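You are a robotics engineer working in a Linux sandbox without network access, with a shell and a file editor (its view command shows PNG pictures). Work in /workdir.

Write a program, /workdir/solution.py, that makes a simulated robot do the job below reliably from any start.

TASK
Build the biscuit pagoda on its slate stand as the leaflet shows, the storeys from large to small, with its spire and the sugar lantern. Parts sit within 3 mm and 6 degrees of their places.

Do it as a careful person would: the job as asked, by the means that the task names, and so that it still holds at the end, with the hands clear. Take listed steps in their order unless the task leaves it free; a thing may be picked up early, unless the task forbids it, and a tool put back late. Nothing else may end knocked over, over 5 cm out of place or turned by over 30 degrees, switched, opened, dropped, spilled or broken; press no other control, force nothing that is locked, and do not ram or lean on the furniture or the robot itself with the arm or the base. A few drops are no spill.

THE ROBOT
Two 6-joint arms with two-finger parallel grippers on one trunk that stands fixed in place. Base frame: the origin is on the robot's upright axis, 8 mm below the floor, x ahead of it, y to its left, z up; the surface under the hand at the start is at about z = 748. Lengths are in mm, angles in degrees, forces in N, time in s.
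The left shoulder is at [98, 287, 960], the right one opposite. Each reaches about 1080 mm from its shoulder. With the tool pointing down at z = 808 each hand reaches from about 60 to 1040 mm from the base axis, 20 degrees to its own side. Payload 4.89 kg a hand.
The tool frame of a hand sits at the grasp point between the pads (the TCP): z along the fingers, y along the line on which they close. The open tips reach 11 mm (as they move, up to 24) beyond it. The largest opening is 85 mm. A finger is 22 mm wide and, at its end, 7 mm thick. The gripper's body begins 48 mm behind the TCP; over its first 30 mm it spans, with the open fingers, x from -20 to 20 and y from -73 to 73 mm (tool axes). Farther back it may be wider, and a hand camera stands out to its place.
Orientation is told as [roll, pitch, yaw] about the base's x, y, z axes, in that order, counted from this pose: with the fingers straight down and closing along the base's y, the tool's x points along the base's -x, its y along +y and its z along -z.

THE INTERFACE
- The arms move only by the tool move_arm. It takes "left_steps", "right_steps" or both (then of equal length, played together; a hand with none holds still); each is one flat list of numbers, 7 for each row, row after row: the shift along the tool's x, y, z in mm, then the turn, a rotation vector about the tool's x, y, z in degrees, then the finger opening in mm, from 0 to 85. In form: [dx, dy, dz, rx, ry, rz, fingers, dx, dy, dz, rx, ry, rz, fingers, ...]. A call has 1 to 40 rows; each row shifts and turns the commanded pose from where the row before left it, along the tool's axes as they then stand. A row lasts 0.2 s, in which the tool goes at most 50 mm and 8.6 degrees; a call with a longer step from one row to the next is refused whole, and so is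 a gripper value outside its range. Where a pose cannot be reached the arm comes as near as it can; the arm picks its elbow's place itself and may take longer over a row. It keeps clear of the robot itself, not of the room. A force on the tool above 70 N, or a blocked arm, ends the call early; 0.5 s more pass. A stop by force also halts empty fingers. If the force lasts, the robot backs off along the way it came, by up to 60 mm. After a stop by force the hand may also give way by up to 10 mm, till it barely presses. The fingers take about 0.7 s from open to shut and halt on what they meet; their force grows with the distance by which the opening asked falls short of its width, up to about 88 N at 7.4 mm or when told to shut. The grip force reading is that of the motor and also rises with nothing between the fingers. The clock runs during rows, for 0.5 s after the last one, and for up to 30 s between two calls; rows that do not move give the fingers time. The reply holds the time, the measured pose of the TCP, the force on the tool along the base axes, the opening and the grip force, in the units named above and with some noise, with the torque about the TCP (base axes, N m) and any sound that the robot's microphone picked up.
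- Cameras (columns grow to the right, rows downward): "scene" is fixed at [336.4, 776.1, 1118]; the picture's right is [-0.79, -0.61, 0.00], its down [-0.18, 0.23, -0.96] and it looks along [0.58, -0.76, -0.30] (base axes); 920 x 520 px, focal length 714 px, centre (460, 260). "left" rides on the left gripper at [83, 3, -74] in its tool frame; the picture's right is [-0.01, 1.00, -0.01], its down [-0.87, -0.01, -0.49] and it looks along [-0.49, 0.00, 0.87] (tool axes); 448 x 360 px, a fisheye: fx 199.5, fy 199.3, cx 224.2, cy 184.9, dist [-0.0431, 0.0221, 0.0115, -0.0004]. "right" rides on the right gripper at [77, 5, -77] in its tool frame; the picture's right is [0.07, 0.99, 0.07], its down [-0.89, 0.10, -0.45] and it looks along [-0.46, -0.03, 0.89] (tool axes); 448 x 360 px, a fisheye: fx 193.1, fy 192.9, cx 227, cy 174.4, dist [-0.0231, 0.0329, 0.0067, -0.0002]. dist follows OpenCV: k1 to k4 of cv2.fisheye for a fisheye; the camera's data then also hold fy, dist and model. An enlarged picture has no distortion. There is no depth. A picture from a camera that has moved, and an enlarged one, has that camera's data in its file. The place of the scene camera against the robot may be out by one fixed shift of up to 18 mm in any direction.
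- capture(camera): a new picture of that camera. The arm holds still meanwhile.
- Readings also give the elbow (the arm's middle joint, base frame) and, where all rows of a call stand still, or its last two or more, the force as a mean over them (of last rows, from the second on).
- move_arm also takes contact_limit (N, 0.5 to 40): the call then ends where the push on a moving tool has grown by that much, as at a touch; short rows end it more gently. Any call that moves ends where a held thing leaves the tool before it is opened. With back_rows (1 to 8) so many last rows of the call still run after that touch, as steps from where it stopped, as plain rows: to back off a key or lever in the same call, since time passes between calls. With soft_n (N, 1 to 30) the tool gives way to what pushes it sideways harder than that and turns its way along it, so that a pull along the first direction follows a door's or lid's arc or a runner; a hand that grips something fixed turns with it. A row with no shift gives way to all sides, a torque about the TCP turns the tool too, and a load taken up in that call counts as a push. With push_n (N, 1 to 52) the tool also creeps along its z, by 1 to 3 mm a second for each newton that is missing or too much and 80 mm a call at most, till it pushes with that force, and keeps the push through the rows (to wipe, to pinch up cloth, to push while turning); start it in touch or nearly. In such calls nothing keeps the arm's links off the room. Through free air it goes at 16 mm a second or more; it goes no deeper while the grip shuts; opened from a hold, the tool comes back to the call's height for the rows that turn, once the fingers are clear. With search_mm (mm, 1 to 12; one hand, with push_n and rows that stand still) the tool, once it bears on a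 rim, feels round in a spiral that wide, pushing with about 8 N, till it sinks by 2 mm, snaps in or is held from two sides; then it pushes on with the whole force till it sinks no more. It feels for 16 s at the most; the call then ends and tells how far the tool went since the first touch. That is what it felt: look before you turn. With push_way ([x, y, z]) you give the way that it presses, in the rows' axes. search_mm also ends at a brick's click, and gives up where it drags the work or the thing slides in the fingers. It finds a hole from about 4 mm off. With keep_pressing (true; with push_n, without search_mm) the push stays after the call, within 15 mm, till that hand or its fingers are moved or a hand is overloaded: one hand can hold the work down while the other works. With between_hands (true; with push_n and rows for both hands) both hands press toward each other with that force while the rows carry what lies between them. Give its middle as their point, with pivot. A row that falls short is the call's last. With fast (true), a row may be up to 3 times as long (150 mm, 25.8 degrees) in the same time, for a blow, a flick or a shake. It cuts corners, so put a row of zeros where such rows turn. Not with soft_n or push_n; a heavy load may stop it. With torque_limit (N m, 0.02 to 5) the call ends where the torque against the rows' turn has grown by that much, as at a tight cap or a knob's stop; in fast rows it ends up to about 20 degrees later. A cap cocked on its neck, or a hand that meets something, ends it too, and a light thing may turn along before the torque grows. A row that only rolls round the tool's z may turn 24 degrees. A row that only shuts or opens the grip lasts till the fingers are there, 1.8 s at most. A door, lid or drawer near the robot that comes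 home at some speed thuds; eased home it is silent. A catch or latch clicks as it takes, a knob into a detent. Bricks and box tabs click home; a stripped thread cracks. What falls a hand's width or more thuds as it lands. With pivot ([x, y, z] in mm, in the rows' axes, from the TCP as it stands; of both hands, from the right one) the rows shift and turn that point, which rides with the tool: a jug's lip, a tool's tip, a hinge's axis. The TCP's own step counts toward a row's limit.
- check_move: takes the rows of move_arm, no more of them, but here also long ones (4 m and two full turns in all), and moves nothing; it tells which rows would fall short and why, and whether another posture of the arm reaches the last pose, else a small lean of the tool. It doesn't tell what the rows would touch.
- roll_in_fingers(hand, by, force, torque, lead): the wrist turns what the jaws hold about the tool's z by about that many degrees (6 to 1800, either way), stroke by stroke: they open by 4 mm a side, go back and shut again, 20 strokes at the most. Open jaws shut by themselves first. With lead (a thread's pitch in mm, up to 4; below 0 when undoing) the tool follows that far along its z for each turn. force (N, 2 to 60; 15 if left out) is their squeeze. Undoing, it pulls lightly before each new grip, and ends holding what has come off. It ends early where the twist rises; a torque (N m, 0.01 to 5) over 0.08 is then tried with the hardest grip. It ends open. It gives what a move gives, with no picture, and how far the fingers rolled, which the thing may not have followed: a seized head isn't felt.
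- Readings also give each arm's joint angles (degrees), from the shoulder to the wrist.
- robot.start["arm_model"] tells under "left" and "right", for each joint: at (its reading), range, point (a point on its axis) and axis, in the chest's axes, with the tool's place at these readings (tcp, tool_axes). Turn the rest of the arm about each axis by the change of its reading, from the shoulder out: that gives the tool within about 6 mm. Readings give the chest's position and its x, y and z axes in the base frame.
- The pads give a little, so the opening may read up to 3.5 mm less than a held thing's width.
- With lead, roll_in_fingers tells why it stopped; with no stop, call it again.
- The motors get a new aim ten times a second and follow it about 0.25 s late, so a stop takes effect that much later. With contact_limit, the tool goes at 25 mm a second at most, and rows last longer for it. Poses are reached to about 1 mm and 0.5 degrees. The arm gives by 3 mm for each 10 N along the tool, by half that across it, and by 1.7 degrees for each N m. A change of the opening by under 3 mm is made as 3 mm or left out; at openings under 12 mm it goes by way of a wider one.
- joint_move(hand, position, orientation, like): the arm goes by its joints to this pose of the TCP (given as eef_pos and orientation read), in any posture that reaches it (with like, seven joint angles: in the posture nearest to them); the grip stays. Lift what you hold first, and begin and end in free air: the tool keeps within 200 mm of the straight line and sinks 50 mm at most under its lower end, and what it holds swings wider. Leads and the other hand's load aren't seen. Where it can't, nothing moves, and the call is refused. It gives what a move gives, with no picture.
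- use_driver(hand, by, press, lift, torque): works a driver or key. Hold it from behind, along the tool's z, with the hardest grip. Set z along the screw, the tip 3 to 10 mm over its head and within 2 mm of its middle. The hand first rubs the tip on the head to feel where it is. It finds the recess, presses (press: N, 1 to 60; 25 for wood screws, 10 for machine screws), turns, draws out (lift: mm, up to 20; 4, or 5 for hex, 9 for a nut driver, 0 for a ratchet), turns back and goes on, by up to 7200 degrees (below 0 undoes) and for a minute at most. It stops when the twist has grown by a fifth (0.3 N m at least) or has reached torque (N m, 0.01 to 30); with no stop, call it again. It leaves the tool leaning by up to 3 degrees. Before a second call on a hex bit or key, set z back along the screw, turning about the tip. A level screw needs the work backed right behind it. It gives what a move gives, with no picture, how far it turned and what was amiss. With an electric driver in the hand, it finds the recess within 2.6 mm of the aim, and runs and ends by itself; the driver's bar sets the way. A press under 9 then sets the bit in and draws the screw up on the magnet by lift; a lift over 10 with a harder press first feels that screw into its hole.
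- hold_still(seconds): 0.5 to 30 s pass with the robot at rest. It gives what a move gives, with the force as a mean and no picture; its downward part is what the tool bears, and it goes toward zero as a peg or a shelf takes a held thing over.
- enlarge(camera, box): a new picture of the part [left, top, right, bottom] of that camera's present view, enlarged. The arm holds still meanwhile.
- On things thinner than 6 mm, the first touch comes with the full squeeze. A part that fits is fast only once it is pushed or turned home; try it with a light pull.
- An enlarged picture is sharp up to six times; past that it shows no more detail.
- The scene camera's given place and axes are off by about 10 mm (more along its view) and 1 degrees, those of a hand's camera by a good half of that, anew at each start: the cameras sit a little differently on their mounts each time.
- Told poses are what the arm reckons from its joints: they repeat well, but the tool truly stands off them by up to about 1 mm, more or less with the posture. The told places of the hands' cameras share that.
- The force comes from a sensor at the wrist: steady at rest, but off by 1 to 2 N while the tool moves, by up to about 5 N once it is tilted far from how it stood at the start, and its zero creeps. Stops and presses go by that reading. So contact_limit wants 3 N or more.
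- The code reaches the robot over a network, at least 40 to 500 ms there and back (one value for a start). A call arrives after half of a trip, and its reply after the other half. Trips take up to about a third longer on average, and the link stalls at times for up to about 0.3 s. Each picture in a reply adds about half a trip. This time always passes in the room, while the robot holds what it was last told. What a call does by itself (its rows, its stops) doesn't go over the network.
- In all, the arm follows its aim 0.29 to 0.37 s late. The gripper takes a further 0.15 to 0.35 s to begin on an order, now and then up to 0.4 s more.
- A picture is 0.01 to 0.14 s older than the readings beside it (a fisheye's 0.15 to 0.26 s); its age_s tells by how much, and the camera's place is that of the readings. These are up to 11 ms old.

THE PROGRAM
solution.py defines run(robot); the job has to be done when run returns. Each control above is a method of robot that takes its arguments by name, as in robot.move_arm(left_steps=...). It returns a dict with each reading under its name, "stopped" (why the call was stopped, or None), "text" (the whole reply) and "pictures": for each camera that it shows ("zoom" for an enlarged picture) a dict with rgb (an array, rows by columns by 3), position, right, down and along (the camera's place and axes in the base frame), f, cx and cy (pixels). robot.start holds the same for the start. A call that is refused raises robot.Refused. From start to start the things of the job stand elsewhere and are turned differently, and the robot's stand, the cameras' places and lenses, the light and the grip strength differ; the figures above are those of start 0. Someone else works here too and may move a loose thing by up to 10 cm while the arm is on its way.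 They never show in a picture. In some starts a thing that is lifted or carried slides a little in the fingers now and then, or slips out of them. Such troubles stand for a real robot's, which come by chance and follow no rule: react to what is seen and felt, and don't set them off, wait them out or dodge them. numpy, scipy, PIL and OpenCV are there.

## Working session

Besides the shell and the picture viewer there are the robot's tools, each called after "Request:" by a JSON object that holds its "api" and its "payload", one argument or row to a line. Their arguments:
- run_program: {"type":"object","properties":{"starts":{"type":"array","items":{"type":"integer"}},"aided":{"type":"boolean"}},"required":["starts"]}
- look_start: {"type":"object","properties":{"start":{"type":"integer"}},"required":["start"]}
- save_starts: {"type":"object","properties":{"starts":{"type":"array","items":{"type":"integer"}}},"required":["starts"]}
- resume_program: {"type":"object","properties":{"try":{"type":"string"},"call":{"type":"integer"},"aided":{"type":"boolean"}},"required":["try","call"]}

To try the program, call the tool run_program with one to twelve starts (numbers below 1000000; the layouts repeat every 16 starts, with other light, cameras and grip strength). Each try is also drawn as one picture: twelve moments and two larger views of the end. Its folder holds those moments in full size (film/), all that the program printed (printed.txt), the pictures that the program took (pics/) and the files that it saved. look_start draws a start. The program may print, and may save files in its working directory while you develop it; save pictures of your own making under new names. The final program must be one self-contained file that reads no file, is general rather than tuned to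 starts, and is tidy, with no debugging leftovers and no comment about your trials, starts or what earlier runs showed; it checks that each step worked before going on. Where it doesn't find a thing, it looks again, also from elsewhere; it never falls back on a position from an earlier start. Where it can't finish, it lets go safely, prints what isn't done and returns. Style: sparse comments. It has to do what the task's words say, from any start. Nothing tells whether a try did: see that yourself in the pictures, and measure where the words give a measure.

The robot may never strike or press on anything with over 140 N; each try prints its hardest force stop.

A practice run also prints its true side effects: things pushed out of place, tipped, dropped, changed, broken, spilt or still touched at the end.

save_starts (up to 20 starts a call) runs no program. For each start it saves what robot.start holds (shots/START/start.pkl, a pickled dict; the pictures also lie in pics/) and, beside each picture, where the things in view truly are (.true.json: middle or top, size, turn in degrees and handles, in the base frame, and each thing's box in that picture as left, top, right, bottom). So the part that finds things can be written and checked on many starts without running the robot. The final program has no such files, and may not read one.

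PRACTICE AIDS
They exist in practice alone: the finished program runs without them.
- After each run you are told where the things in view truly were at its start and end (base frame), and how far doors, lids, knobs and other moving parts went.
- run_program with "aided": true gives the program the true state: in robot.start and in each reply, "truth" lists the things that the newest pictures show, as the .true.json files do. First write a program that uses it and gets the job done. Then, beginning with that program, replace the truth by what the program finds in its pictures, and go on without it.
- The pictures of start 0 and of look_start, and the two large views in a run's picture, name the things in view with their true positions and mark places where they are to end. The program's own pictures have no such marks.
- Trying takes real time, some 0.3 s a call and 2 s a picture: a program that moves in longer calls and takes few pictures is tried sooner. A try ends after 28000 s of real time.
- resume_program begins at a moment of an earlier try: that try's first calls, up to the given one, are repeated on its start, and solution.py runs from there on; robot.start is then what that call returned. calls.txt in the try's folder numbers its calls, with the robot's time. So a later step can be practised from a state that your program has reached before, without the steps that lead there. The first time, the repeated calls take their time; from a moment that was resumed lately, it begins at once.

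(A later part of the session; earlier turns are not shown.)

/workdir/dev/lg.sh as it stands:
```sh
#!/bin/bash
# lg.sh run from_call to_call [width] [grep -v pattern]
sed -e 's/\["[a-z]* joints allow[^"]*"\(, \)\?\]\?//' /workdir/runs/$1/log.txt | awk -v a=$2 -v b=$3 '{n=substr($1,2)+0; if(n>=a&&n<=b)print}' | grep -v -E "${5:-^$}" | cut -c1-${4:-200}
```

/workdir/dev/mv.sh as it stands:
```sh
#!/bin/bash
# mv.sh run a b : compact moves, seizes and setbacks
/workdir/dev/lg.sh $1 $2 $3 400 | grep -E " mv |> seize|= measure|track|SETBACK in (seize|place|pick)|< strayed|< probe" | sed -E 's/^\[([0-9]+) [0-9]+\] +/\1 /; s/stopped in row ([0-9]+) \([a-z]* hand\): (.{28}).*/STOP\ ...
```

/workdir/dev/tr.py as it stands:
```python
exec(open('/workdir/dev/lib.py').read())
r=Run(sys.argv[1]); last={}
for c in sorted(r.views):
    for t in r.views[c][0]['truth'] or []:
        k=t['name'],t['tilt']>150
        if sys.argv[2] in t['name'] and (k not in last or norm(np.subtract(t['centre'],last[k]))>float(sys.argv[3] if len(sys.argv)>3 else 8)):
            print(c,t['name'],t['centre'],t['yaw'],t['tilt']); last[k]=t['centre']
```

```bash
cd /workdir && cat src/h_build.py
```

```text
# ---------------------------------------------------------------- building

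HOVER = 14.0


class Builder(Handler):
    """Sets the parts in their seats, one arm carrying and the other watching."""

    def __init__(self, robot):
        super().__init__(robot)
        self.lantern, self.spire = self.parts[-2:]
        self.vacant = []

    # -- where things belong

    def supports(self, part):
        if part is self.lantern:
            return [self.stand]
        index = self.parts.index(part) if part is not self.spire else 9
        return self.bodies[index - index % 3:index + 1]

    def nominal(self, part):
        """The part's place in the stand's frame."""
        if part is self.stand:
            return np.eye(4)
        if part is self.lantern:
            return pose((Stand.lantern_hole - Z * Ornament.peg) * part.scale)
        storey, step = divmod(self.parts.index(part), 3)
        height = -Ornament.peg if part is self.spire else Wall.shoulder * (1, 1, 2)[step]
        return pose(Z * (storey * (2 * Wall.shoulder + Roof.height) + height) * part.scale, rot(Z * (0, 90, 0)[step]))

    def seat(self, part):
        """The part's place as the parts that bear it actually sit."""
        bearers = self.supports(part)[-2:]
        wanted = self.nominal(part)
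        offers = [inv(self.stand.T) @ b.T @ inv(self.nominal(b)) @ wanted for b in bearers]
        yaw = np.mean([angle_about(Z, wanted[:3, 0], T[:3, 0]) for T in offers])
        return self.stand.T @ pose(np.mean([T[:3, 3] for T in offers], axis=0), rot(Z * yaw) @ wanted[:3, :3])

    def joints(self, part):
        """Heights over its seat at which the part enters a slot, socket or hole."""
        if isinstance(part.shape, Ornament):
            return [Ornament.peg * part.scale]
        whole = Wall.shoulder + Wall.tab
        crossing = isinstance(part.shape, Wall) and part.shape.slot < 0
        return [h * part.scale for h in ([2 * whole, whole] if crossing else []) + [Wall.tab]]

    @staticmethod
    def nearest_twin(part, T, near):
        if isinstance(part.shape, Ornament):
            return pose(T[:3, 3], axes(T[:3, 2], near[:3, 1]))
        return min(twins(part, T), key=lambda twin: gap(twin, near)[1])

    def sits(self, part, place, within):
        part.T = self.nearest_twin(part, part.T, place)
        return bool(np.all(np.less(gap(part.T, place), within)))

    def borne(self, part):
        return all(b is self.stand or b in self.placed for b in self.supports(part))

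    def seated(self, part):
        return self.sits(part, self.seat(part), (1.8, 5.5 if isinstance(part.shape, Ornament) else 2.5))

    # -- keeping an eye on the tower

    def tower_at(self, T):
        return [body.at(T @ inv(self.stand.T) @ body.T) for body in [self.stand] + self.placed]

    def fit_stand(self, views, T, doubt):
        """Fits the stand from this pose; gives the share of its edges that are borne out, their surplus, and the pose."""
        stand, *tower = self.tower_at(T)
        others = tower + [arm.held for arm in self.arms if arm.held]
        quality = track(views, stand, (doubt, doubt, 1, 0.3, 0.3, doubt / 2), others)
        return quality, (quality - 0.4) * sum(len(t) for t in traces(views, stand, others)), stand.T

    def stand_leads(self, arm):
        yield self.stand.T
        middle = self.stand.middle
        places = lattice(middle - (120, 120, 0), middle + (120, 120, 0), 5)[:, :, 0].reshape(-1, 3)
        for swing in (0, -35, 35):
            view = self.overview(arm, *middle[:2], bearing(arm.kin.base - middle) + swing, 55)
            trials = sweep([view], self.stand, [rot(Z * yaw) @ self.stand.T[:3, :3] for yaw in range(-60, 61, 3)], places, self.placed)
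            yield max((self.fit_stand([view], trial.T, 4) for trial in trials[:10]), key=lambda fit: fit[1])[2]

    def watch_stand(self, arm):
        """Follows the stand, and what is on it, if it has been moved."""
        if not self.park(arm):
            return
        self.wait()
        quality, _, T = self.fit_stand([self.zoom(arm, self.stand.middle, 125)], self.stand.T, 2)
        shift = T[:3, 3] - self.stand.T[:3, 3]
        if quality > 0.55 and norm(shift) < 8 and norm(cross(shift, unit(T[:3, 3] - arm.T[:3, 3]))) < 2.5:
            return
        for lead in self.stand_leads(arm):
            views = self.look(arm, self.stand.at(lead).middle, 125, [], elevation=35, distance=340)
            quality, _, T = self.fit_stand(views, lead, 4)
            if quality > 0.58:
                if np.all(np.less(gap(T, self.stand.T), (2, 1))):
                    return
                for body, moved in zip([self.stand] + self.placed, self.tower_at(T)):
                    body.T = moved.T
                self.review(arm)
                raise Setback('the stand has moved')
        raise Setback('the stand is not to be seen')

    def review(self, arm):
        """Checks all that is built; what is amiss, and all above it, counts as loose again."""
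        def in_place(part):
            return part.T is not None and self.sits(part, self.stand.T @ self.nominal(part), (3, 6))

        if not self.placed:
            return
        top = max(part.middle[2] for part in self.placed) + 35 - self.stand.T[2, 3]
        views = self.look(arm, self.stand.world((25, -10, top / 2 - 10)), max(top / 2 + 30, 115), self.placed, 3, 22, 330)
        refine(views, {self.stand: (0.2, 0.1), **{p: (1.0, 1.5) for p in self.placed}}, self.known(), (2.5, 1.5, 1.0), 0.6)
        for part in self.placed[::-1]:
            if isinstance(part.shape, Wall) and any(isinstance(p.shape, Roof) and part in self.supports(p) for p in self.placed):
                continue
            if agreement(views, part, self.known()) < 0.45 or not in_place(part):
                with contextlib.suppress(Setback):
                    self.confirm(part, self.look(arm, part.middle, part.radius + 8, [part], elevation=35))
            if not in_place(part):
                self.placed.remove(part)
        for part in list(self.placed):
            if not self.borne(part):
                self.placed.remove(part)

    # -- setting a part in

    def measure(self, arm, part, views, doubt):
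        """Fits the part together with its supports; tells whether all of them are borne out."""
        supports = self.supports(part)
        track(views, part, doubt, self.known(), arm.T[:3, :3])
        refine(views, {part: (1.5, 2.0), **{b: (0.25, 0.4) for b in supports if b is not self.stand}, self.stand: (0.05, 0.03)},
               self.known(), (2.4, 1.5, 1.0, 0.7), 0.6)
        borne_out = [agreement(views, b, self.known()) > 0.5 for b in [part] + supports[-2:]]
        if borne_out[0] and arm.held:
            arm.hold = inv(arm.T) @ part.T
        return all(borne_out)

    def sights(self, arm, part, count):
        """Pictures of the part at its seat: some from the other arm, then one from its own."""
        seat = self.seat(part)
        centre = (part.middle + seat[:3, 3]) / 2 - 8 * Z
        radius = 0.75 * part.radius + norm(part.middle - seat[:3, 3]) / 2 + 12
        self.wait()
        views = self.look(self.other(arm), centre, radius, [part] + self.supports(part)[-2:], count, 24, 230)
        return views + [self.zoom(arm, centre, radius)]

    def align(self, arm, part):
        """Brings the part right over its seat; returns the tool's pose for the seated part."""
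        for attempt in range(5):
            close = part.T[2, 3] - self.seat(part)[2, 3] < self.joints(part)[0] + 7
            views = self.sights(arm, part, 3 if close else 1 + (attempt > 0))
            self.check_hold(arm)
            expected = inv(self.seat(part)) @ part.T
            if not any(self.measure(arm, part, views, doubt) for doubt in ((1.5, 0.7, 1.5, 1, 3, 1), (5, 1, 5, 3, 14, 3))):
                raise Setback('the %s or its seat does not look as it should' % part.name)
            surprise = gap(inv(self.seat(part)) @ part.T, expected)
            goal = self.nearest_twin(part, self.seat(part), part.T) @ inv(arm.hold)
            if self.room(arm, [goal, shifted(goal, Z * (self.joints(part)[0] + HOVER))], floor=self.board).min() < -self.leeway(part):
                raise Setback('the %s has slid too far in the fingers' % part.name)
            large = surprise[0] > 3 or surprise[1] > 4
            above = shifted(goal, Z * (self.joints(part)[0] + (HOVER if large else 4)))
            self.slide(arm, above, 3, limit=4)
            self.check_hold(arm)
            if close and surprise[0] < 2 and surprise[1] < 3:
                return goal
        raise Setback('the %s does not keep still over its seat' % part.name)

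    @staticmethod
    def leeway(part):
        """How far above its seat the part may be let go."""
        return 5.0 if isinstance(part.shape, Ornament) else 1.0

    def lower(self, arm, height, step, rest):
        """Goes straight down, gently; tells whether the way was free."""
        stopped = self.slide(arm, shifted(arm.T, Z * (height - arm.T[2, 3])), step, limit=4)
        push = self.weigh(arm)[2] - rest
        self.check_hold(arm)
        return not stopped and push < 2.0

    def probe(self, arm, height, rest):
        """Creeps down until the tool is below this height or is resisted; tells whether it got there."""
        for _ in range(3):
            if not self.lower(arm, height - 0.6, 0.6, rest) or arm.T[2, 3] < height:
                break
        return arm.T[2, 3] < height

    def strayed(self, part, point):
        """How far a point of the held part is seen off where the fingers should have it; a light grip gives unfelt."""
        seen, base, *walls = (b.at(b.T) for b in [part] + self.supports(part))
        views = [self.zoom(arm, part.middle, part.radius) for arm in self.arms]
        track(views, seen, (0.7, 0.7, 1.5, 3, 3, 1), self.known())
        refine(views, {seen: (1.0, 2.0), base: (0.05, 0.03), **dict.fromkeys(walls, (0.5, 1.0))}, self.known(), jitter=0.6)
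        return seen.world(point) - part.world(point)

    def insert(self, arm, part, goal, rings):
        """Lowers the part joint by joint, feeling around on so many rings where it bears on a rim."""
        rest, aim = self.weigh(arm)[2], np.zeros(3)
        yaw = bearing(self.stand.T[:3, 0])
        around = [r * heading(yaw + a + b) for r, b in ((0.7, 0), (1.0, 45), (1.4, 0))[:rings] for a in (0, 180, 90, 270)]
        for joint, mouth in zip(self.joints(part), part.shape.low[2] * np.array([1, 0, 1])):
            nudges = [aim] + [aim + d for d in around]
            while True:
                nudge = nudges.pop(0)
                above = shifted(goal, nudge + Z * (joint + 2))
                if not self.lower(arm, above[2, 3], 1.5, rest):
                    return False
                self.settle(arm, above, part.world(Z * mouth), 0.2)
                entered = self.probe(arm, above[2, 3] - 4.5, rest)
                stray = self.strayed(part, Z * mouth)
                if stray[2] > 1.1 or not (entered or nudges):
                    return False
                if entered:
                    break
                nudges.sort(key=lambda n: norm(n + stray))
                self.slide(arm, above, 2)
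            aim = (nudge - stray) * (0.5, 0.5, 0)
        short = max(-0.3, 0.3 - self.room(arm, [goal], floor=self.board)[0])
        self.lower(arm, goal[2, 3] + short, 0.6, rest)
        return arm.T[2, 3] - goal[2, 3] < self.leeway(part) + 1.5

    def place(self, arm):
        part, grip = arm.held, arm.grip
        self.watch_stand(self.other(arm))
        if grip.goes > 1:
            self.review(self.other(arm))
        rise = self.joints(part)[0] + HOVER
        grip.T = inv(arm.hold)
        strain, target = self.best_target(arm, part, grip, twins(part, self.seat(part)), rise, -self.leeway(part))
        if np.isinf(strain) or not self.borne(part):
            self.lay_down(arm)
            return
        self.travel(arm, shifted(target @ grip.T, Z * rise))
        for attempt in range(3):
            goal = self.align(arm, part)
            if self.insert(arm, part, goal, attempt + 1):
                break
            self.slide(arm, shifted(arm.T, Z * (goal[2, 3] + rise - arm.T[2, 3])), 3, limit=8)
        else:
            raise Setback('the %s does not go in' % part.name)
        self.let_go(arm)
        seen = self.measure(arm, part, self.sights(arm, part, 2), (0.7, 0.7, 0.7, 1, 1, 1))
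        if not (seen and self.seated(part)):
            raise Setback('the %s does not sit right' % part.name)
        self.placed.append(part)

    # -- fetching a part

    def resting_places(self, part):
        """Poses in which the part can lie where a roof has been, or else on the slate."""
        spots = self.vacant + [self.stand.world((102, 20, -8))]
        others = [b for b in self.known(part) if b is not self.stand]
        spots = sorted(spots, key=lambda p: min([b.distance(p) for b in others] + [99]) < part.radius + 5)[:max(1, len(spots) - 1)]
        places = []
        for spot, R in itertools.product(spots, spun([rot(part.shape.lying), rot(-part.shape.lying)], 30)):
            points = part.shape.skin @ R.T * part.scale
            places.append(pose(spot - (*points[:, :2].mean(0), points[:, 2].min()), R))
        return places

    def lay_down(self, arm):
        part = arm.held
        arm.grip.T = inv(arm.hold)
        for drop in (0, 5, 10, 20, 40):
            strain, target = self.best_target(arm, part, arm.grip, [shifted(T, Z * drop) for T in self.resting_places(part)], 25, 0.3)
            if np.isfinite(strain):
                return self.put_down(arm, target)
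        raise Setback('there is no place to put the %s down' % part.name)

    def dislodge(self, part):
        self.snags = []
        if part.rolls:
            self.herd(part)
        part.lose()
        raise Setback('there was no way to grip the %s' % part.name)

    def set_aside(self, part):
        """Lays an ornament down in the open, by choice with its head toward the robot, where it is easy to take."""
        places = self.resting_places(part)
        for need, targets in itertools.product((0.6, -1.5, -3.5), ([T for T in places if T[0, 2] < -0.4], places)):
            plan = self.choose(part, ornament_grips(part, part.shape.stations), targets, 25, need)
            if plan:
                self.pick(part, *plan[:3])
                return self.put_down(plan[0], plan[3])
        self.dislodge(part)

    def fetch(self, part):
        """Picks the part up, or does one thing that helps toward that."""
        ornaments = [p for p in (self.lantern, self.spire) if p in self.loose() and p.T is not None]
        if self.snags and self.tried[-1][1].rolls:
            self.dislodge(self.tried[-1][1])
        lifted = np.vstack([part.world(part.shape.skin) + Z * h for h in (6, 12, 18, 24)])
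        for other in ornaments:
            if part not in ornaments and other.distance(lifted).min() < 1:
                return self.set_aside(other)
        for choice in ornaments if part in ornaments else [part]:
            plan = self.choose(choice, grips(choice), twins(choice, self.seat(choice)), self.joints(choice)[0] + HOVER)
            if plan:
                self.pick(choice, *plan[:3])
                if isinstance(choice.shape, Roof) and abs(plan[2][2, 3] - self.board) < 3:
                    self.vacant.append(plan[2][:3, 3])
                return
        if isinstance(part.shape, Wall):
            plan = self.choose_handover(part, grips(part), twins(part, self.seat(part)), self.joints(part)[0] + HOVER)
            if plan:
                self.pick(part, *plan[:3])
                return self.hand_over(plan[0], *plan[3:])
        near = [p for p in ornaments if norm(p.middle - part.middle) < 150]
        if not near:
            self.dislodge(part)
        self.set_aside(min(near, key=lambda p: norm(p.middle - part.middle)))

    # -- the whole job

    def advance(self):
        for arm in self.arms:
            if arm.held:
                self.check_hold(arm)
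                arm.grip.goes += 1
                return self.place(arm) if arm.grip.goes % 4 else self.lay_down(arm)
        part = min(self.loose(), key=lambda p: p.T is not None or p.last is None)
        if part.T is None:
            self.search(part, [self.seat(part)] if part.last is not None and self.borne(part) else [])
        elif self.borne(part) and self.seated(part):
            self.confirm(part, self.look(self.nearest_arms(part.middle)[0], part.middle, part.radius + 8, [part], elevation=30))
            self.placed += [part] * self.seated(part)
        else:
            self.fetch(part)
        if part.T is None:
            raise Setback('the %s is not to be found' % part.name, weight=3)

    def build(self):
        self.calibrate()
        setbacks = 0
        for _ in range(90):
            count = len(self.placed)
            try:
                if count < len(self.parts):
                    self.advance()
                else:
                    self.review(self.nearest_arms(self.stand.middle)[0])
                    if len(self.placed) == count:
                        return
            except (Setback, self.robot.Refused) as trouble:
                print('Setback: %s.' % trouble)
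                self.wait(1.0)
                setbacks += getattr(trouble, 'weight', 1)
            setbacks *= len(self.placed) <= count
            if setbacks > 9:
                return

    def withdraw(self):
        for arm in self.arms:
            with contextlib.suppress(Setback, self.robot.Refused):
                if arm.held:
                    self.lay_down(arm)
            with contextlib.suppress(Setback, self.robot.Refused):
                if arm.held:
                    self.slide(arm, shifted(arm.T, Z * (self.board - arm.held.middle[2])), 3, limit=4)
                    self.let_go(arm)
        for arm in self.arms * 2:
            with contextlib.suppress(Setback, self.robot.Refused):
                self.park(arm)


def run(robot):
    builder = Builder(robot)
    try:
        builder.build()
    except (Setback, robot.Refused) as trouble:
        print('Stopped: %s.' % trouble)
    builder.withdraw()
    missing = [part.name for part in builder.parts if part not in builder.placed]
    print('Not in place: %s.' % '; '.join(missing) if missing else 'The pagoda is built, with its spire and lantern.')
```

```bash
cd /workdir && cat src/e_cell.py
```

```text
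class Setback(Exception):
    """A step didn't work; it is taken up again after a fresh look."""

    def __init__(self, what, weight=1):
        super().__init__(what)
        self.weight = weight


class Arm:
    def __init__(self, side, start):
        self.side = side
        self.kin = Kinematics(start['arm_model'][side], pose(start['chest position'], np.array(start['chest axes']).T))
        self.bias, self.mount = np.zeros(3), np.eye(4)
        self.held = self.hold = self.grip = None
        self.opening, self.stiffness = 85.0, None
        self.read(start)
        picture = start['pictures'][side]
        self.lens = {k: v for k, v in picture.items() if k != 'rgb'}
        self.picture_size = np.array(picture['rgb'].shape[1::-1])
        self.told_camera = inv(self.T) @ camera_pose(picture)
        self.case = tuple(apply(self.told_camera, (0, 0, -13)))

    @property
    def camera(self):
        return self.told_camera @ self.mount

    def read(self, reply):
        R = Rotation.from_euler('xyz', reply[self.side + '_orientation'], degrees=True).as_matrix() @ DOWN
        self.T = pose(np.array(reply[self.side + '_eef_pos']) + self.bias, R)
        self.width = float(np.clip(reply[self.side + '_width'], 0, 85))
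        self.pinch = reply[self.side + '_finger_force']
        self.force = np.array(reply[self.side + '_ft_force'])
        if self.held:
            self.held.T = self.T @ self.hold

    def balls(self, way, opening=None):
        hand = hand_balls(self.width if opening is None else opening, self.case)
        return np.concatenate([carry(way, hand), [self.kin.balls(T) for T in way]], 1)


class Cell:
    """Moves the arms clear of everything known and takes the pictures."""
    TABLE = 748.0

    def __init__(self, robot):
        self.robot = robot
        self.arms = [Arm(side, robot.start) for side in ('left', 'right')]
        self.bodies = []
        self.board = self.TABLE + 12
        self.back = 1000.0
        self.bumps, self.snags = [], []
        self.chance = np.random.default_rng(0)

    @property
    def clutter(self):
        """Height over the board up to which things of unknown place may reach."""
        return 85.0 if any(b.T is None for b in self.bodies) else 16.0

    def other(self, arm):
        return self.arms[1 - self.arms.index(arm)]

    def nearest_arms(self, point):
        return sorted(self.arms, key=lambda a: norm(a.kin.base - point))

    def known(self, *without):
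        names = {b.name for b in without if b}
        return [b for b in self.bodies if b.T is not None and b.name not in names]

    # -- clearance

    def clearance(self, balls, without=None, floor=None):
        """Least distance of each set of balls from all known things. Given a floor, the fingers may go down to it."""
        bulky = balls[..., 3] > 6
        height = balls[..., 2] - balls[..., 3] - self.board
        level = self.clutter if floor is None else np.where(bulky, 8.0, floor - self.board)
        back = max(self.back, without.middle[0] + 25) if without else self.back
        behind = np.where(bulky, back + 0.45 * height - balls[..., 0] - balls[..., 3], 99)
        clear = np.minimum(height - level, behind)
        ghosts = [b.at(b.last) for b in self.bodies if b.T is None and b.last is not None]
        for body in self.known(without) + self.bumps + self.snags + ghosts:
            near = ((balls[..., :3] - body.middle) ** 2).sum(2) < (balls[..., 3] + body.radius + 25) ** 2
            if near.any():
                clear[near] = np.minimum(clear[near], body.distance(balls[near][:, :3]) - balls[near][:, 3] - 3 * bulky[near])
        return clear.min(1)

    def room(self, arm, way, opening=None, without=None, load=None, floor=None):
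        """Least clearance of the arm and its load at each pose; negative where a pose is out of reach."""
        if min(arm.kin.spare(T) for T in way) < 3:
            return np.full(len(way), -99.0)
        balls = arm.balls(way, opening)
        if load:
            skin = apply(arm.hold, load.shape.skin[::1 + len(load.shape.skin) // 150] * load.scale)
            balls = np.concatenate([balls, carry(way, np.c_[skin, np.zeros(len(skin))])], 1)
        return self.clearance(balls, without or arm.held, floor)

    def apart(self, arm, way, other_pose=None):
        other = self.other(arm)
        mine, its = arm.balls(way), other.balls([other.T if other_pose is None else other_pose])[0]
        keep = (its[:, 3] > 12) | (np.arange(len(its)) % 4 == 0)
        mine, its = mine[:, keep].reshape(-1, 4), its[keep]
        return float((cdist(mine[:, :3], its[:, :3]) - mine[:, 3:] - its[:, 3]).min())

    def route(self, arm, goal, margin=18.0):
        """Corners of a clear way to the goal, or None. The clearance asked for grows with the distance from both ends."""
        start, kin, load = arm.T, arm.kin, arm.held
        ends = [min(3.0, self.room(arm, [T], load=load)[0] - 1) for T in (start, goal)]
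        apart = min(30.0, self.apart(arm, [start, goal]) - 3)

        def free(way):
            need = np.minimum(*(end + margin / 90 * np.array([sum(gap(T, E)) for T in way]) for end, E in zip(ends, (start, goal))))
            return (self.room(arm, way, load=load) > np.minimum(need, margin)).all() and self.apart(arm, way) > apart

        def linked(A, B):
            return free(kin.between(A, B, (0.25, 0.5, 0.75))) and free(kin.path(A, B, margin + 2, 5))

        if linked(start, goal):
            return [goal]
        rng = np.random.default_rng(1)
        nodes = [shifted(T, rng.uniform((-300, -220, -20), (60, 220, 260))) for T in kin.between(start, goal, rng.uniform(size=60))]
        for T, E in ((start, goal), (goal, start)):
            steps = [25 * Z, 70 * Z, 160 * Z, Z * (E[2, 3] - T[2, 3] + 25), -60 * T[:3, 2], -130 * T[:3, 2]]
            steps += [size * unit(rng.normal(size=3) + 0.6 * (Z - T[:3, 2] - X)) for size in np.linspace(30, 280, 36)]
            nodes += [shifted(T, d) for d in steps]
        nodes.sort(key=lambda T: gap(T, start)[0] + gap(T, goal)[0] + (0.5 if load else -0.5) * T[2, 3])
        trees = [[[start]], [[goal]]]
        for T in filter(lambda T: free([T]), nodes):
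            joined = []
            for tree in trees:
                nearest = tree[:1] + sorted(tree[1:], key=lambda branch: sum(gap(branch[-1], T)))[:2]
                branch = next((branch for branch in nearest if linked(branch[-1], T)), None)
                if branch:
                    tree.append(branch + [T])
                    joined.append(branch)
            if len(joined) == 2:
                return joined[0][1:] + [T] + joined[1][::-1]
        return None

    # -- motion

    def read(self, reply):
        for arm in self.arms:
            if arm.side + '_eef_pos' in reply:
                arm.read(reply)

    def play(self, arm, way, **options):
        """Drives the tool through these poses; returns why it stopped early, or None."""
        steps = [inv(a) @ b for a, b in zip([arm.T] + way, way)]
        rows = [[*D[:3, 3], *rotvec(D), arm.opening] for D in steps]
        for i in range(0, len(rows), 40):
            reply = self.robot.move_arm(**{arm.side + '_steps': [float(x) for row in rows[i:i + 40] for x in row]}, **options)
            self.read(reply)
            if reply['stopped']:
                return reply['stopped']
        return None

    def wait(self, seconds=0.6):
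        self.read(self.robot.hold_still(seconds=seconds))

    def weigh(self, arm):
        self.wait(0.5)
        return arm.force

    def gauge_fingers(self, arm):
        """Finds the grip force for each millimetre of squeeze, from the force of the empty, shut jaws."""
        self.set_fingers(arm, 0)
        self.wait()
        arm.stiffness = max(0.15 * arm.pinch, 2.0)
        self.set_fingers(arm, 85)

    def set_fingers(self, arm, opening):
        if opening != arm.opening:
            arm.opening = float(np.clip(opening, 0, 85))
            if self.play(arm, [arm.T] * 3):
                self.wait(0.8)

    def slide(self, arm, goal, step=10.0, limit=None):
        if abs(arm.kin.roll(goal) - arm.kin.roll(arm.T)) > 60 or arm.kin.spare(goal) < 0:
            raise Setback('the %s arm is at the end of its range' % arm.side)
        if self.apart(arm, [goal]) < 15 and not self.other(arm).held:
            self.park(self.other(arm), [goal])
        way = arm.kin.path(arm.T, goal, step, min(step, 7.0), ease=not limit)
        return self.play(arm, way, **({'contact_limit': limit} if limit else {}))

    def settle(self, arm, goal, point=None, within=0.4):
        """The arm moves in steps of about a millimetre: nudges it until a point that rides with the tool is over its goal."""
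        mark = np.zeros(3) if point is None else apply(inv(arm.T), point)
        for attempt in range(9):
            miss, twist = apply(goal, mark) - apply(arm.T, mark), rotvec(goal @ inv(arm.T))
            twist *= np.abs(twist) > 0.5 + 0.03 * attempt
            miss[2] *= abs(miss[2]) > 0.7
            if norm(miss) < within + 0.04 * attempt and not twist.any():
                return
            here = apply(arm.T, mark)
            aim = pose(here + 0.7 * miss, rot(0.7 * twist)) @ shifted(arm.T, -here)
            self.play(arm, arm.kin.path(arm.T, aim, 2.0, 1.0, ease=False) + [aim] * 2)

    def travel(self, arm, goal, make_room=True, within=(5, 2)):
        for _ in range(3):
            corners = self.route(arm, goal) if self.apart(arm, [goal]) > 25 else None
            if corners is None and make_room and not self.other(arm).held:
                self.park(self.other(arm), [goal, shifted(goal, 150 * Z)])
                corners = self.route(arm, goal)
            corners = corners or self.route(arm, goal, 7.0)
            if corners is None or self.apart(arm, [goal]) < 3:
                raise Setback('no clear way for the %s arm' % arm.side)
            way = []
            for a, b in zip([arm.T] + corners, corners):
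                way += arm.kin.path(a, b, 30.0 if arm.held else 40.0)
            stopped = self.play(arm, way)
            if stopped and arm.held:
                raise Setback(stopped)
            if not stopped and np.all(np.less(gap(arm.T, goal), within)):
                return
        raise Setback('the %s arm did not arrive' % arm.side)

    def home(self, arm):
        """A pose on the arm's own side from which its camera overlooks the middle of the table."""
        return self.eye_pose(arm, np.array([800, 70, self.board + 60]), 125 * np.sign(arm.kin.base[1]), 27, 560)

    def park(self, arm, needed=()):
        """Takes the arm home, or further aside if the other one needs the room now or at these poses; tells which."""
        other = self.other(arm)
        free = self.apart(other, [other.T, *needed], self.home(arm)) > 60
        goal = self.home(arm) if free else pose((500, 1.42 * arm.kin.base[1], self.board + 300), DOWN)
        if sum(gap(arm.T, goal)) > 30:
            self.travel(arm, goal, make_room=False)
        return free

    # -- pictures

    def view_of(self, arm, picture):
        balls = np.vstack([a.balls([a.T])[0] for a in self.arms])
        return View(picture, shifted(camera_pose(picture), arm.bias) @ arm.mount, balls)

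    def capture(self, arm):
        return self.view_of(arm, self.robot.capture(camera=arm.side)['pictures'][arm.side])

    def zoom(self, arm, centre, radius):
        q = apply(inv(arm.T @ arm.camera), centre)
        if q[2] < 0.45 * norm(q):
            return self.capture(arm)
        half = np.clip(radius * norm(q) / q[2] ** 2, 0.17, 0.8)
        uv = lens_project(arm.lens, np.array([(*corner, 1) for corner in square(half, *(q[:2] / q[2]))]))
        low = np.maximum([uv[[0, 3], 0].max(), uv[[0, 1], 1].max()], 0)
        high = np.minimum([uv[[1, 2], 0].min(), uv[[2, 3], 1].min()], arm.picture_size)
        if (high - low).min() < 16:
            return self.capture(arm)
        box = [int(round(x)) for x in (*low, *high)]
        return self.view_of(arm, self.robot.enlarge(camera=arm.side, box=box)['pictures']['zoom'])

    def eye_pose(self, arm, centre, azimuth, elevation, distance, spin=0.0):
        """Tool pose from which the camera sees the centre from that direction, past the fingers."""
        toward = -rot(heading(azimuth - 90) * elevation) @ heading(azimuth)
        R = axes(toward, heading(azimuth - 90)) @ rot(Z * spin) @ rot(Y * 15)
        return pose(centre - toward * distance - R @ arm.camera[:3, 3], R)

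    def viewpoints(self, arm, centre, subjects, elevation, distance, taken, facing):
        """Clear poses that show the subjects well from other directions than the eyes already taken, best first."""
        home, other = bearing(arm.kin.base - centre), self.other(arm)
        options = []
        for swing, rise, more, spin in itertools.product(range(-90, 91, 15), (0, -10, 12, 25), (0, 60, 130, 220), (0, -45, 45)):
            T = self.eye_pose(arm, centre, home + swing, elevation + rise, distance + more, spin)
            eye = apply(T, arm.camera[:3, 3])
            cost = abs(swing) / 300 + abs(rise) / 60 + more / 300 + abs(spin) / 200 + sum(gap(arm.T, T)) / 2000
            cost += sum(max(0, 55 - angle(eye - centre, e - centre)) / 25 for e in taken) + self.chance.uniform(0, 0.08)
            if facing is not None:
                cost += 2 * max(0, 0.6 - abs(unit(eye - centre) @ facing))
            options.append((cost, T, eye))
        found = []
        for cost, T, eye in sorted(options, key=lambda o: o[0]):
            if len(found) > 30 or len(found) > 3 and cost > min(f[0] for f in found):
                break
            if arm.kin.spare(T, 0.85) < 15 or self.room(arm, [T])[0] < 22 or self.apart(arm, [T]) < 65:
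                continue
            balls = np.vstack([arm.balls([T])[0], other.balls([other.T])[0]])
            for body in subjects:
                points = body.world(body.shape.features(body.local(eye))[0][::4])
                cost += 2.5 * (1 - in_sight(points, eye, balls, self.known(body)).mean()) / len(subjects)
            found.append((cost, T))
        return [T for _, T in sorted(found, key=lambda f: f[0])]

    def look(self, arm, centre, radius, subjects, count=2, elevation=45, distance=220, facing=None, taken=()):
        other, views = self.other(arm), []
        if not other.held:
            self.park(other, [self.eye_pose(arm, centre, bearing(arm.kin.base - centre), rise, distance) for rise in (elevation, 70)])
        for _ in range(count):
            options = self.viewpoints(arm, centre, subjects, elevation, distance, [*taken, *(v.eye for v in views)], facing)
            T = next((T for T in options[:4] if not other.held or self.route(arm, T)), None)
            if T is None:
                raise Setback('no viewpoint for the %s arm' % arm.side)
            if sum(gap(arm.T, T)) > 30:
                self.travel(arm, T, within=(150, 45))
                self.wait()
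            views.append(self.zoom(arm, centre, radius))
        return views
```

```bash
cd /workdir && cat src/f_find.py
```

```text
# ---------------------------------------------------------------- finding things

WORK_LOW, WORK_HIGH = np.array([540.0, -660.0]), np.array([1140.0, 760.0])
VOXEL = 5.0


def stand_guesses(view, level, scale, count=4, cell=2.0):
    """Likely poses of the stand, by matching its plan against the picture as seen from above."""
    plan = lattice(WORK_LOW - 60, WORK_HIGH + 60, cell)
    uv = view.project(np.dstack([plan, np.full(plan.shape[:2], level - 4)]))
    grey = np.log(sample(view.layer('smooth'), uv).mean(2) + 10)
    grey[~view.inside(uv)] = np.median(grey[view.inside(uv)])
    patch = lattice((-130, -130), (130, 130), cell)
    found = []
    for yaw in range(0, 360, 5):
        x, y = np.moveaxis(patch @ rot(Z * yaw)[:2, :2] / scale + (25, 0), 2, 0)
        edge = np.maximum(np.abs(x - 25) - 105, np.abs(y) - 70)
        rim, plinth = (edge > 2) & (edge < 12), np.maximum(np.abs(x), np.abs(y)) < 34
        slate = (edge < 0) & ~plinth
        scores = [cv2.matchTemplate(grey, (m / m.sum()).astype(np.float32), cv2.TM_CCORR) for m in (rim, plinth, slate)]
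        mottle = cv2.matchTemplate(grey * grey, (slate / slate.sum()).astype(np.float32), cv2.TM_CCORR) - scores[2] ** 2
        score = np.minimum(scores[0], scores[1]) + 0.3 * scores[0] - 1.3 * scores[2] - np.sqrt(np.abs(mottle))
        i, j = np.unravel_index(score.argmax(), score.shape)
        middle = np.r_[plan[i + len(patch) // 2, j + len(patch) // 2], level]
        found.append((score[i, j], pose(middle - 25 * scale * heading(yaw), rot(Z * yaw))))
    guesses = []
    for _, T in sorted(found, key=lambda f: -f[0]):
        if all(gap(T, G)[0] > 30 or gap(T, G)[1] > 20 for G in guesses):
            guesses.append(T)
    return guesses[:count]


def solve_mount(shots, stand, known_scale):
    """Camera mount, stand pose and kit scale that best explain where the stand's edges were seen."""
    def unpack(x):
        return pose(x[:3], rot(x[3:6])), stand.T @ pose(x[6:9], rot(x[9:12])), stand.scale + x[12] / 100

    def misfit(x):
        mount, T, scale = unpack(x)
        parts = [x[:13] / (8, 8, 8, 1, 1, 1, 50, 50, 50, 1, 1, 20, 0.03 if known_scale else 4), x[13:] / 0.2]
        for (lens, local, uv), shift in zip(shots, x[13:].reshape(-1, 3)):
            camera = shifted(camera_pose(lens), shift) @ mount
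            parts.append((lens_project(lens, apply(inv(camera) @ T, local * scale)) - uv).ravel() / 0.4)
        return np.concatenate(parts)

    result = least_squares(misfit, np.zeros(13 + 3 * len(shots)), method='lm')
    return (*unpack(result.x), float(np.sqrt(np.mean(result.fun ** 2))))


def votes(views, colour, grid, bodies=(), sideways=False):
    """Share of the views in which each point has the colour, leaving out what known bodies account for."""
    alike = [b for b in bodies if b.shape.colour == ('green' if colour == 'green' else 'amber')]
    total = weight = single = 0
    for view in views:
        uv, ray = view.project(grid), view.eye - grid
        far = np.linalg.norm(ray, axis=-1)
        tint = sample(view.layer(colour) * view.uncovered(alike), uv)
        telling = sample(view.uncovered(bodies), uv)
        if sideways:
            telling = telling * ramp(ray[..., 2] / far, 1.0, 0.6)
        w = view.inside(uv) * ramp(far, 800, 400) * np.maximum(tint, telling)
        total, weight, single = total + w * tint, weight + w, np.maximum(single, w * tint)
    return (total - 0.6 * single) / (weight + 0.3)


def table_top(views, plan):
    pale = ndimage.binary_opening(votes(views, 'pale', plan) > 0.6, iterations=4)
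    mask = np.zeros(pale.shape, np.uint8)
    if pale.any():
        cv2.fillConvexPoly(mask, cv2.convexHull(np.argwhere(pale)[:, ::-1].astype(np.int32)), 1)
    return mask > 0


def spots(share, blur, spacing):
    """How well each point of the grid suits a coloured spot of this size."""
    return (ndimage.gaussian_filter(share, np.array(blur) / VOXEL, mode='constant')
            - 0.4 * ndimage.gaussian_filter(share, (spacing / VOXEL, spacing / VOXEL, 0)))


def ranked(views, trials, others):
    """Fitted trials with their quality, the one that explains most edges first."""
    fits = [(track(views, trial, (2, 2, 2, 3, 3, 3), others), trial) for trial in trials]
    return sorted(fits, key=lambda f: (0.5 - f[0]) * (1 if isinstance(f[1].shape, Ornament) else f[1].shape.half))


def recognise(views, point, parts, others):
    """Which of these parts the views show near the point: its quality and a fitted copy of it."""
    places = lattice(point - 27, point + 27, 3).reshape(-1, 3)
    best = 0.0, None
    for turns in parts[0].shape.postures():
        trials = [t for part in parts for t in sweep(views, part, turns, places, others)[:max(1, 5 // len(parts))]]
        first = ranked(views, trials, others)[0][1]
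        best = max(best, ranked(views, [part.at(first.T) for part in parts], others)[0], key=lambda f: f[0])
        if best[0] > 0.72 or len(parts) > 3:
            break
    return best


class Finder(Cell):
    """Calibrates the hand cameras on the stand and keeps track of where the parts are."""

    def __init__(self, robot):
        super().__init__(robot)
        self.stand = Body('slate stand', Stand(), scale=0.96)
        self.parts = []
        for size, wall, panes, roof in (('large', 44, 5, 66), ('middle', 38, 4, 58), ('small', 32, 3, 50)):
            self.parts += [Body(size + ' wall, slot up', Wall(wall, panes, 1)), Body(size + ' wall, slot down', Wall(wall, panes, -1)),
                           Body(size + ' roof', Roof(roof, size == 'small'))]
        self.parts += [Body('sugar lantern', lantern_shape()), Body('spire', spire_shape())]
        self.bodies = [self.stand] + self.parts
        self.placed = []
        self.examined = []

    def loose(self):
        return [p for p in self.parts if p not in self.placed and all(p is not arm.held for arm in self.arms)]

    def overview(self, arm, x, y, azimuth=180, elevation=68):
        for back, more in ((0, 0), (60, 0), (0, 80), (60, 80), (120, 80), (200, 120)):
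            T = self.eye_pose(arm, np.array([x - back, y, self.board]), azimuth, elevation, 310 + more)
            if arm.kin.spare(T) > 10 and self.room(arm, [T])[0] > 25:
                self.travel(arm, T)
                break
        self.wait()
        return self.capture(arm)

    def find_stand(self, arm):
        sign = np.sign(arm.kin.base[1])
        for x, y in ((830, 120), (780, -60), (800, 300), (700, 100)):
            view = self.overview(arm, x, y * sign)
            fits = []
            for T in stand_guesses(view, self.board + 24 * self.stand.scale, self.stand.scale):
                trial = self.stand.at(T)
                fits.append((track([view], trial, (5, 5, 8, 0.7, 0.7, 3)), trial.T))
            quality, T = max(fits, key=lambda f: f[0])
            if quality > 0.55:
                self.stand.T = T
                return
        raise Setback('the slate stand is not to be seen')

    def calibration_shots(self, arm, stand, known_scale):
        shots, error = [], np.inf
        for swing, elevation, distance, spin in ((0, 60, 330, 0), (0, 65, 215, 0), (-50, 52, 240, 0), (-20, 55, 240, -80),
                                                 (0, 38, 260, 0), (50, 52, 240, 0), (20, 55, 240, 80), (0, 60, 260, 140)):
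            centre = stand.world((12, 0, 0))
            poses = [self.eye_pose(arm, centre, bearing(arm.kin.base - centre) + swing * share, elevation - drop, distance + more, spin)
                     for more, share, drop in itertools.product((0, 40, 90), (1, 0.7), (0, 8, 16))]
            T = next((T for T in poses if arm.kin.spare(T) > 15 and self.room(arm, [T])[0] > 15), None)
            if T is None:
                continue
            self.travel(arm, T)
            self.wait(0.8)
            view = self.zoom(arm, centre, 95)
            seen = stand.at(stand.T)
            track([view], seen, (9, 9, 9, 1.5, 1.5, 2))
            refine([view], {seen: (20, 10)}, jitter=0.01)
            if agreement([view], seen) < 0.6:
                continue
            trace = Trace(view, seen, [])
            shots.append((view.lens, trace.local[::5], trace.uv[::5]))
            arm.mount, stand.T, stand.scale, error = solve_mount(shots, stand.at(stand.T), known_scale or len(shots) < 4)
        return len(shots) >= 6 and error < 1.0

    def calibrate(self):
        first, second = self.arms
        for arm in self.arms:
            self.gauge_fingers(arm)
        for _ in range(4):
            self.park(second)
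            self.find_stand(first)
            if not self.calibration_shots(first, self.stand, False):
                continue
            self.board = self.stand.world((0, 0, -24))[2]
            self.park(first)
            twin = self.stand.at(self.stand.T)
            if self.calibration_shots(second, twin, True) and np.all(np.less(gap(twin.T, self.stand.T), (3.5, 0.8))):
                second.bias = self.stand.T[:3, 3] - twin.T[:3, 3]
                second.T = shifted(second.T, second.bias)
                for part in self.parts:
                    part.scale = self.stand.scale
                return
        raise Setback('the cameras could not be calibrated on the stand')

    def survey(self, arm, attempt):
        for each in (arm, self.other(arm)):
            self.park(each)
        self.set_fingers(arm, 85)
        sign = np.sign(arm.kin.base[1])
        dx, dy, swing = ((0, 0, 0), (110, 50, -15), (-70, -50, 15))[attempt]
        stops = [(900, 90, 180, 68), (730, 260, 180, 68), (900, 420, 180, 68), (800, 430, 120, 42),
                 (720, 400, 160, 38), (700, 270, 180, 38), (740, 130, 200, 38)]
        return [self.overview(arm, x + dx, 30 + (y + dy) * sign, (azimuth + swing) * sign, elevation)
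                for x, y, azimuth, elevation in stops]

    def examine(self, point, parts):
        """Looks closely at a point for one of these parts and notes which of their kind is there, if any."""
        arm = self.nearest_arms(point)[0]
        radius = 20 + 0.85 * max(part.radius for part in parts)
        views = self.look(arm, point, radius, [], elevation=42)
        quality, found = recognise(views, point, parts, self.known())
        if quality > 0.45:
            facing = found.T[:3, 1] if isinstance(found.shape, Wall) else None
            views += self.look(arm, found.middle, radius - 10, [found], 1, 38, facing=facing, taken=[v.eye for v in views])
            kin = {part.name: part for part in self.loose() if type(part.shape) is type(found.shape)}
            quality, found = ranked(views, [part.at(found.T) for part in kin.values()], self.known())[0]
            if quality > 0.58:
                kin[found.name].T = found.T

    def prospects(self, views, kind, grid):
        """How likely each point of the grid is to hold a part of this kind that is not yet known."""
        known = self.known()
        if kind is Roof:
            score = spots(votes(views, 'green', grid, known), (20, 20, 4), kind.spacing)
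        elif kind is Wall:
            score = spots(votes(views, 'tan', grid, known), (9, 9, 11), kind.spacing)
        else:  # from above, the lantern's cap hides its colour
            score = spots(sum(votes(views, colour, grid, known, sideways=True) for colour in ('tan', 'gold')), (4, 4, 4), kind.spacing)
            for wall in (b for b in known if isinstance(b.shape, Wall)):
                score[np.linalg.norm(grid - wall.middle, axis=-1) < 60] *= 0.6
        table = ndimage.gaussian_filter(table_top(views, grid[:, :, 0]).astype(float), 4)
        for point in self.examined:
            score[np.linalg.norm(grid[:, :, 0, :2] - point[:2], axis=-1) < 20] *= 0.7
        return score * (0.25 + 0.75 * table[..., None] ** 2)

    def hunt(self, views, kind):
        """Examines the likeliest spots until all parts of one kind are found."""
        grid = lattice((*WORK_LOW, self.board - 10), (*WORK_HIGH, self.board + 60), VOXEL)
        fresh = np.ones(grid.shape[:3], bool)
        for _ in range(14):
            missing = [p for p in self.parts if p.T is None and isinstance(p.shape, kind)]
            score = fresh * self.prospects(views, kind, grid) if missing else np.zeros(1)
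            if score.max() < 0.04:
                return
            point = grid[np.unravel_index(score.argmax(), score.shape)]
            fresh &= np.linalg.norm(grid - point, axis=-1) > kind.spacing
            self.examined.append(point)
            with contextlib.suppress(Setback):
                self.examine(point, missing)

    def fall(self, part):
        """How far the part would fall straight down from where it is."""
        others = self.known(part)
        depths = np.arange(0, part.middle[2] - self.board - 16, 2)
        return 2.0 * np.cumprod(np.min([b.distance(part.middle - np.outer(depths, Z)) for b in others], axis=0) > 14).sum()

    def search(self, wanted, places):
        """Looks for a part where it was last and in these places, then all over the table, along with any others that are missing."""
        for T in places if wanted.last is None else [wanted.last, *places]:
            if wanted.T is None:
                with contextlib.suppress(Setback):
                    self.examine(wanted.at(T).middle, [wanted])
        wanted.last = None
        for attempt in range(3):
            if all(part.T is not None for part in self.parts) or attempt == 2 and wanted.T is not None:
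                return
            views = [view for arm in self.arms[::-1] for view in self.survey(arm, attempt)]
            for part in self.loose() if attempt else []:
                if part.T is not None:
                    nearest = sorted(views, key=lambda v: norm(v.eye - part.middle))[:4]
                    if agreement(nearest, part, self.known()) < 0.3:
                        part.lose()
            for kind in (Roof, Wall, Ornament):
                self.hunt(views, kind)
            plan = lattice((*WORK_LOW, self.board + 13), (*WORK_HIGH, self.board + 13), 2)[:, :, 0]
            wood = ndimage.binary_opening(votes(views, 'tan', plan, self.known()) > 0.6, iterations=2)
            wood &= ndimage.binary_erosion(table_top(views, plan - 24 * Z), iterations=16)
            self.bumps = [Body('holders', Bumps(wood, 2.0, 4.0), pose(plan[0, 0]))] if wood.any() else []
            self.back = max([self.back] + [b.middle[0] + 60 for b in self.known() if not isinstance(b.shape, Ornament)])
```

```bash
cd /workdir && dev/mv.sh 031_start75 832 862 170 | head -50; python dev/tr.py 031_start75 "small chocolate" | tail -12
```

```text
832 R124 track small wall,slot down [828,831,832] q 0.91 [818.7 71.4 937.21] [0.41 0.03 -80.37] moved 0.75 1.16
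832 = measure small wall,slot down True [828,831,832] q 0.93 0.87 0.94 rel [-0.26 0.2 0.24] [0.29 -0.38 0.18] hold [-161.88 13.53 396.81] [154.59 -41.92 -144.29]
832 > seize left small roof Grip([-2.41 0. 39.78] [180. 12. 180.] w49.2 c0.24) [783.55 -170.87 758.39] [0.07 0.02 -26.4 ]
833 mv l 3 [577.0,394.3,1082.6] [0.1,-48.0,-55.2] F [0.3,2.1,-0.3] w 85.0 85.3 0.1 
834 mv r 13 [570.9,-243.1,1082.2] [-0.1,-48.2,55.0] F [-0.3,-1.5,-0.9] w 61.2 62.1 0.0 
835 mv l 18 [741.9,-136.3,901.1] [0.0,-29.8,-39.4] F [0.4,1.3,-0.4] w 85.0 85.3 0.0 
837 R126 track small roof [837] q 0.86 [783.38 -170.85 758.46] [0.06 -0.09 153.37] moved 0.18 0.27
838 mv l 3 [741.9,-136.2,901.0] [0.0,-29.9,-39.4] F [0.1,1.3,-0.3] w 61.2 61.2 0.0 
839 mv l 6 [772.2,-164.4,847.5] [-0.1,-11.8,-26.5] F [0.5,0.6,0.1] w 61.2 61.2 0.0 
841 R127 track small roof [837,841] q 0.89 [783.49 -170.95 758.5 ] [-0. 0.07 153.41] moved 0.15 0.18
842 mv l 6 5 [775.7,-167.1,825.9] [0.2,-12.2,-26.6] F [1.0,0.7,-0.2] w 61.2 61.2 0.1 
843 mv l 15 5 [781.2,-169.6,797.7] [-0.1,-11.8,-26.6] F [0.9,0.8,0.1] w 61.2 61.2 0.1 
844 mv l 3 [781.3,-169.6,797.7] [-0.1,-11.8,-26.6] F [0.7,0.9,0.4] w 47.4 47.3 0.0 
845 mv l 3 [781.3,-169.6,797.7] [-0.1,-11.8,-26.6] F [0.8,1.0,0.2] w 57.2 57.1 0.1 
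846 mv l 3 [781.3,-169.6,797.8] [-0.1,-11.8,-26.6] F [0.6,0.9,0.2] w 46.8 47.3 0.0 
847 mv l 3 [781.3,-169.6,797.8] [-0.1,-11.8,-26.6] F [0.9,0.8,0.3] w 56.9 57.1 0.1 
848 mv l 3 [781.3,-169.6,797.8] [-0.1,-11.8,-26.6] F [0.9,1.0,0.1] w 46.2 46.4 0.1 
849 mv l 3 [781.3,-169.6,797.8] [-0.1,-11.8,-26.6] F [0.6,0.8,0.2] w 56.5 56.3 0.1 
850 mv l 3 [781.3,-169.6,797.7] [-0.1,-11.8,-26.6] F [0.8,1.0,0.2] w 45.6 46.4 0.2 
851 mv l 3 [781.3,-169.6,797.7] [-0.1,-11.8,-26.6] F [0.6,0.6,0.3] w 57.2 57.1 0.1 
852 mv l 3 [781.3,-169.6,797.8] [-0.1,-11.8,-26.6] F [0.6,1.0,0.4] w 45.0 45.2 0.1 
853 mv l 3 [781.3,-169.6,797.7] [-0.1,-11.8,-26.6] F [0.8,0.6,0.2] w 61.2 61.2 0.0 
854 mv l 12 [772.1,-165.9,847.2] [0.3,-12.3,-26.6] F [0.5,0.8,-0.4] w 61.2 61.2 0.0 
854 !! SETBACK in seize the fingers did not get hold of the small roof
854 !! SETBACK in pick the fingers did not get hold of the small roof
855 > seize left small roof Grip([-2.41 0. 39.78] [180. 12. 180.] w49.2 c0.24) [783.49 -170.95 758.5 ] [0. -0.07 -26.59]
856 mv l 3 [772.0,-165.9,847.1] [0.3,-12.3,-26.6] F [0.5,0.9,-0.5] w 85.0 85.3 0.0 
857 mv l 6 [743.1,-135.4,902.7] [-0.3,-29.9,-39.1] F [0.4,1.7,-0.5] w 85.0 85.3 0.0 
859 R128 track small roof [859] q 0.01 [784.17 -170.5 759.62] [-0.24 0.29 153.73] moved 1.38 0.45
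859 R129 track small roof [859] q 0.07 [771.53 -163.04 758.1 ] [12.97 -19.43 158.21] moved 14.34 24.30
859 !! SETBACK in seize the small roof is no longer where it was
859 !! SETBACK in pick the small roof is no longer where it was
861 mv l 18 [574.3,394.0,1079.9] [0.2,-48.1,-55.1] F [0.3,2.5,-0.7] w 85.0 85.3 0.0 
862 mv r 10 [729.4,-181.6,897.5] [-0.3,-32.6,19.4] F [0.0,1.2,-2.7] w 61.2 62.1 0.0 
10 small chocolate roof [784.0, -171.0, 771.0] 154.0 0
859 small chocolate roof [776.0, -86.0, 771.0] 155.0 0
942 small chocolate roof [775.0, -85.0, 791.0] 155.0 0
947 small chocolate roof [818.0, 71.0, 990.0] 99.0 0
953 small chocolate roof [819.0, 72.0, 980.0] 99.0 1
972 small chocolate roof [818.0, 71.0, 972.0] 99.0 0
```

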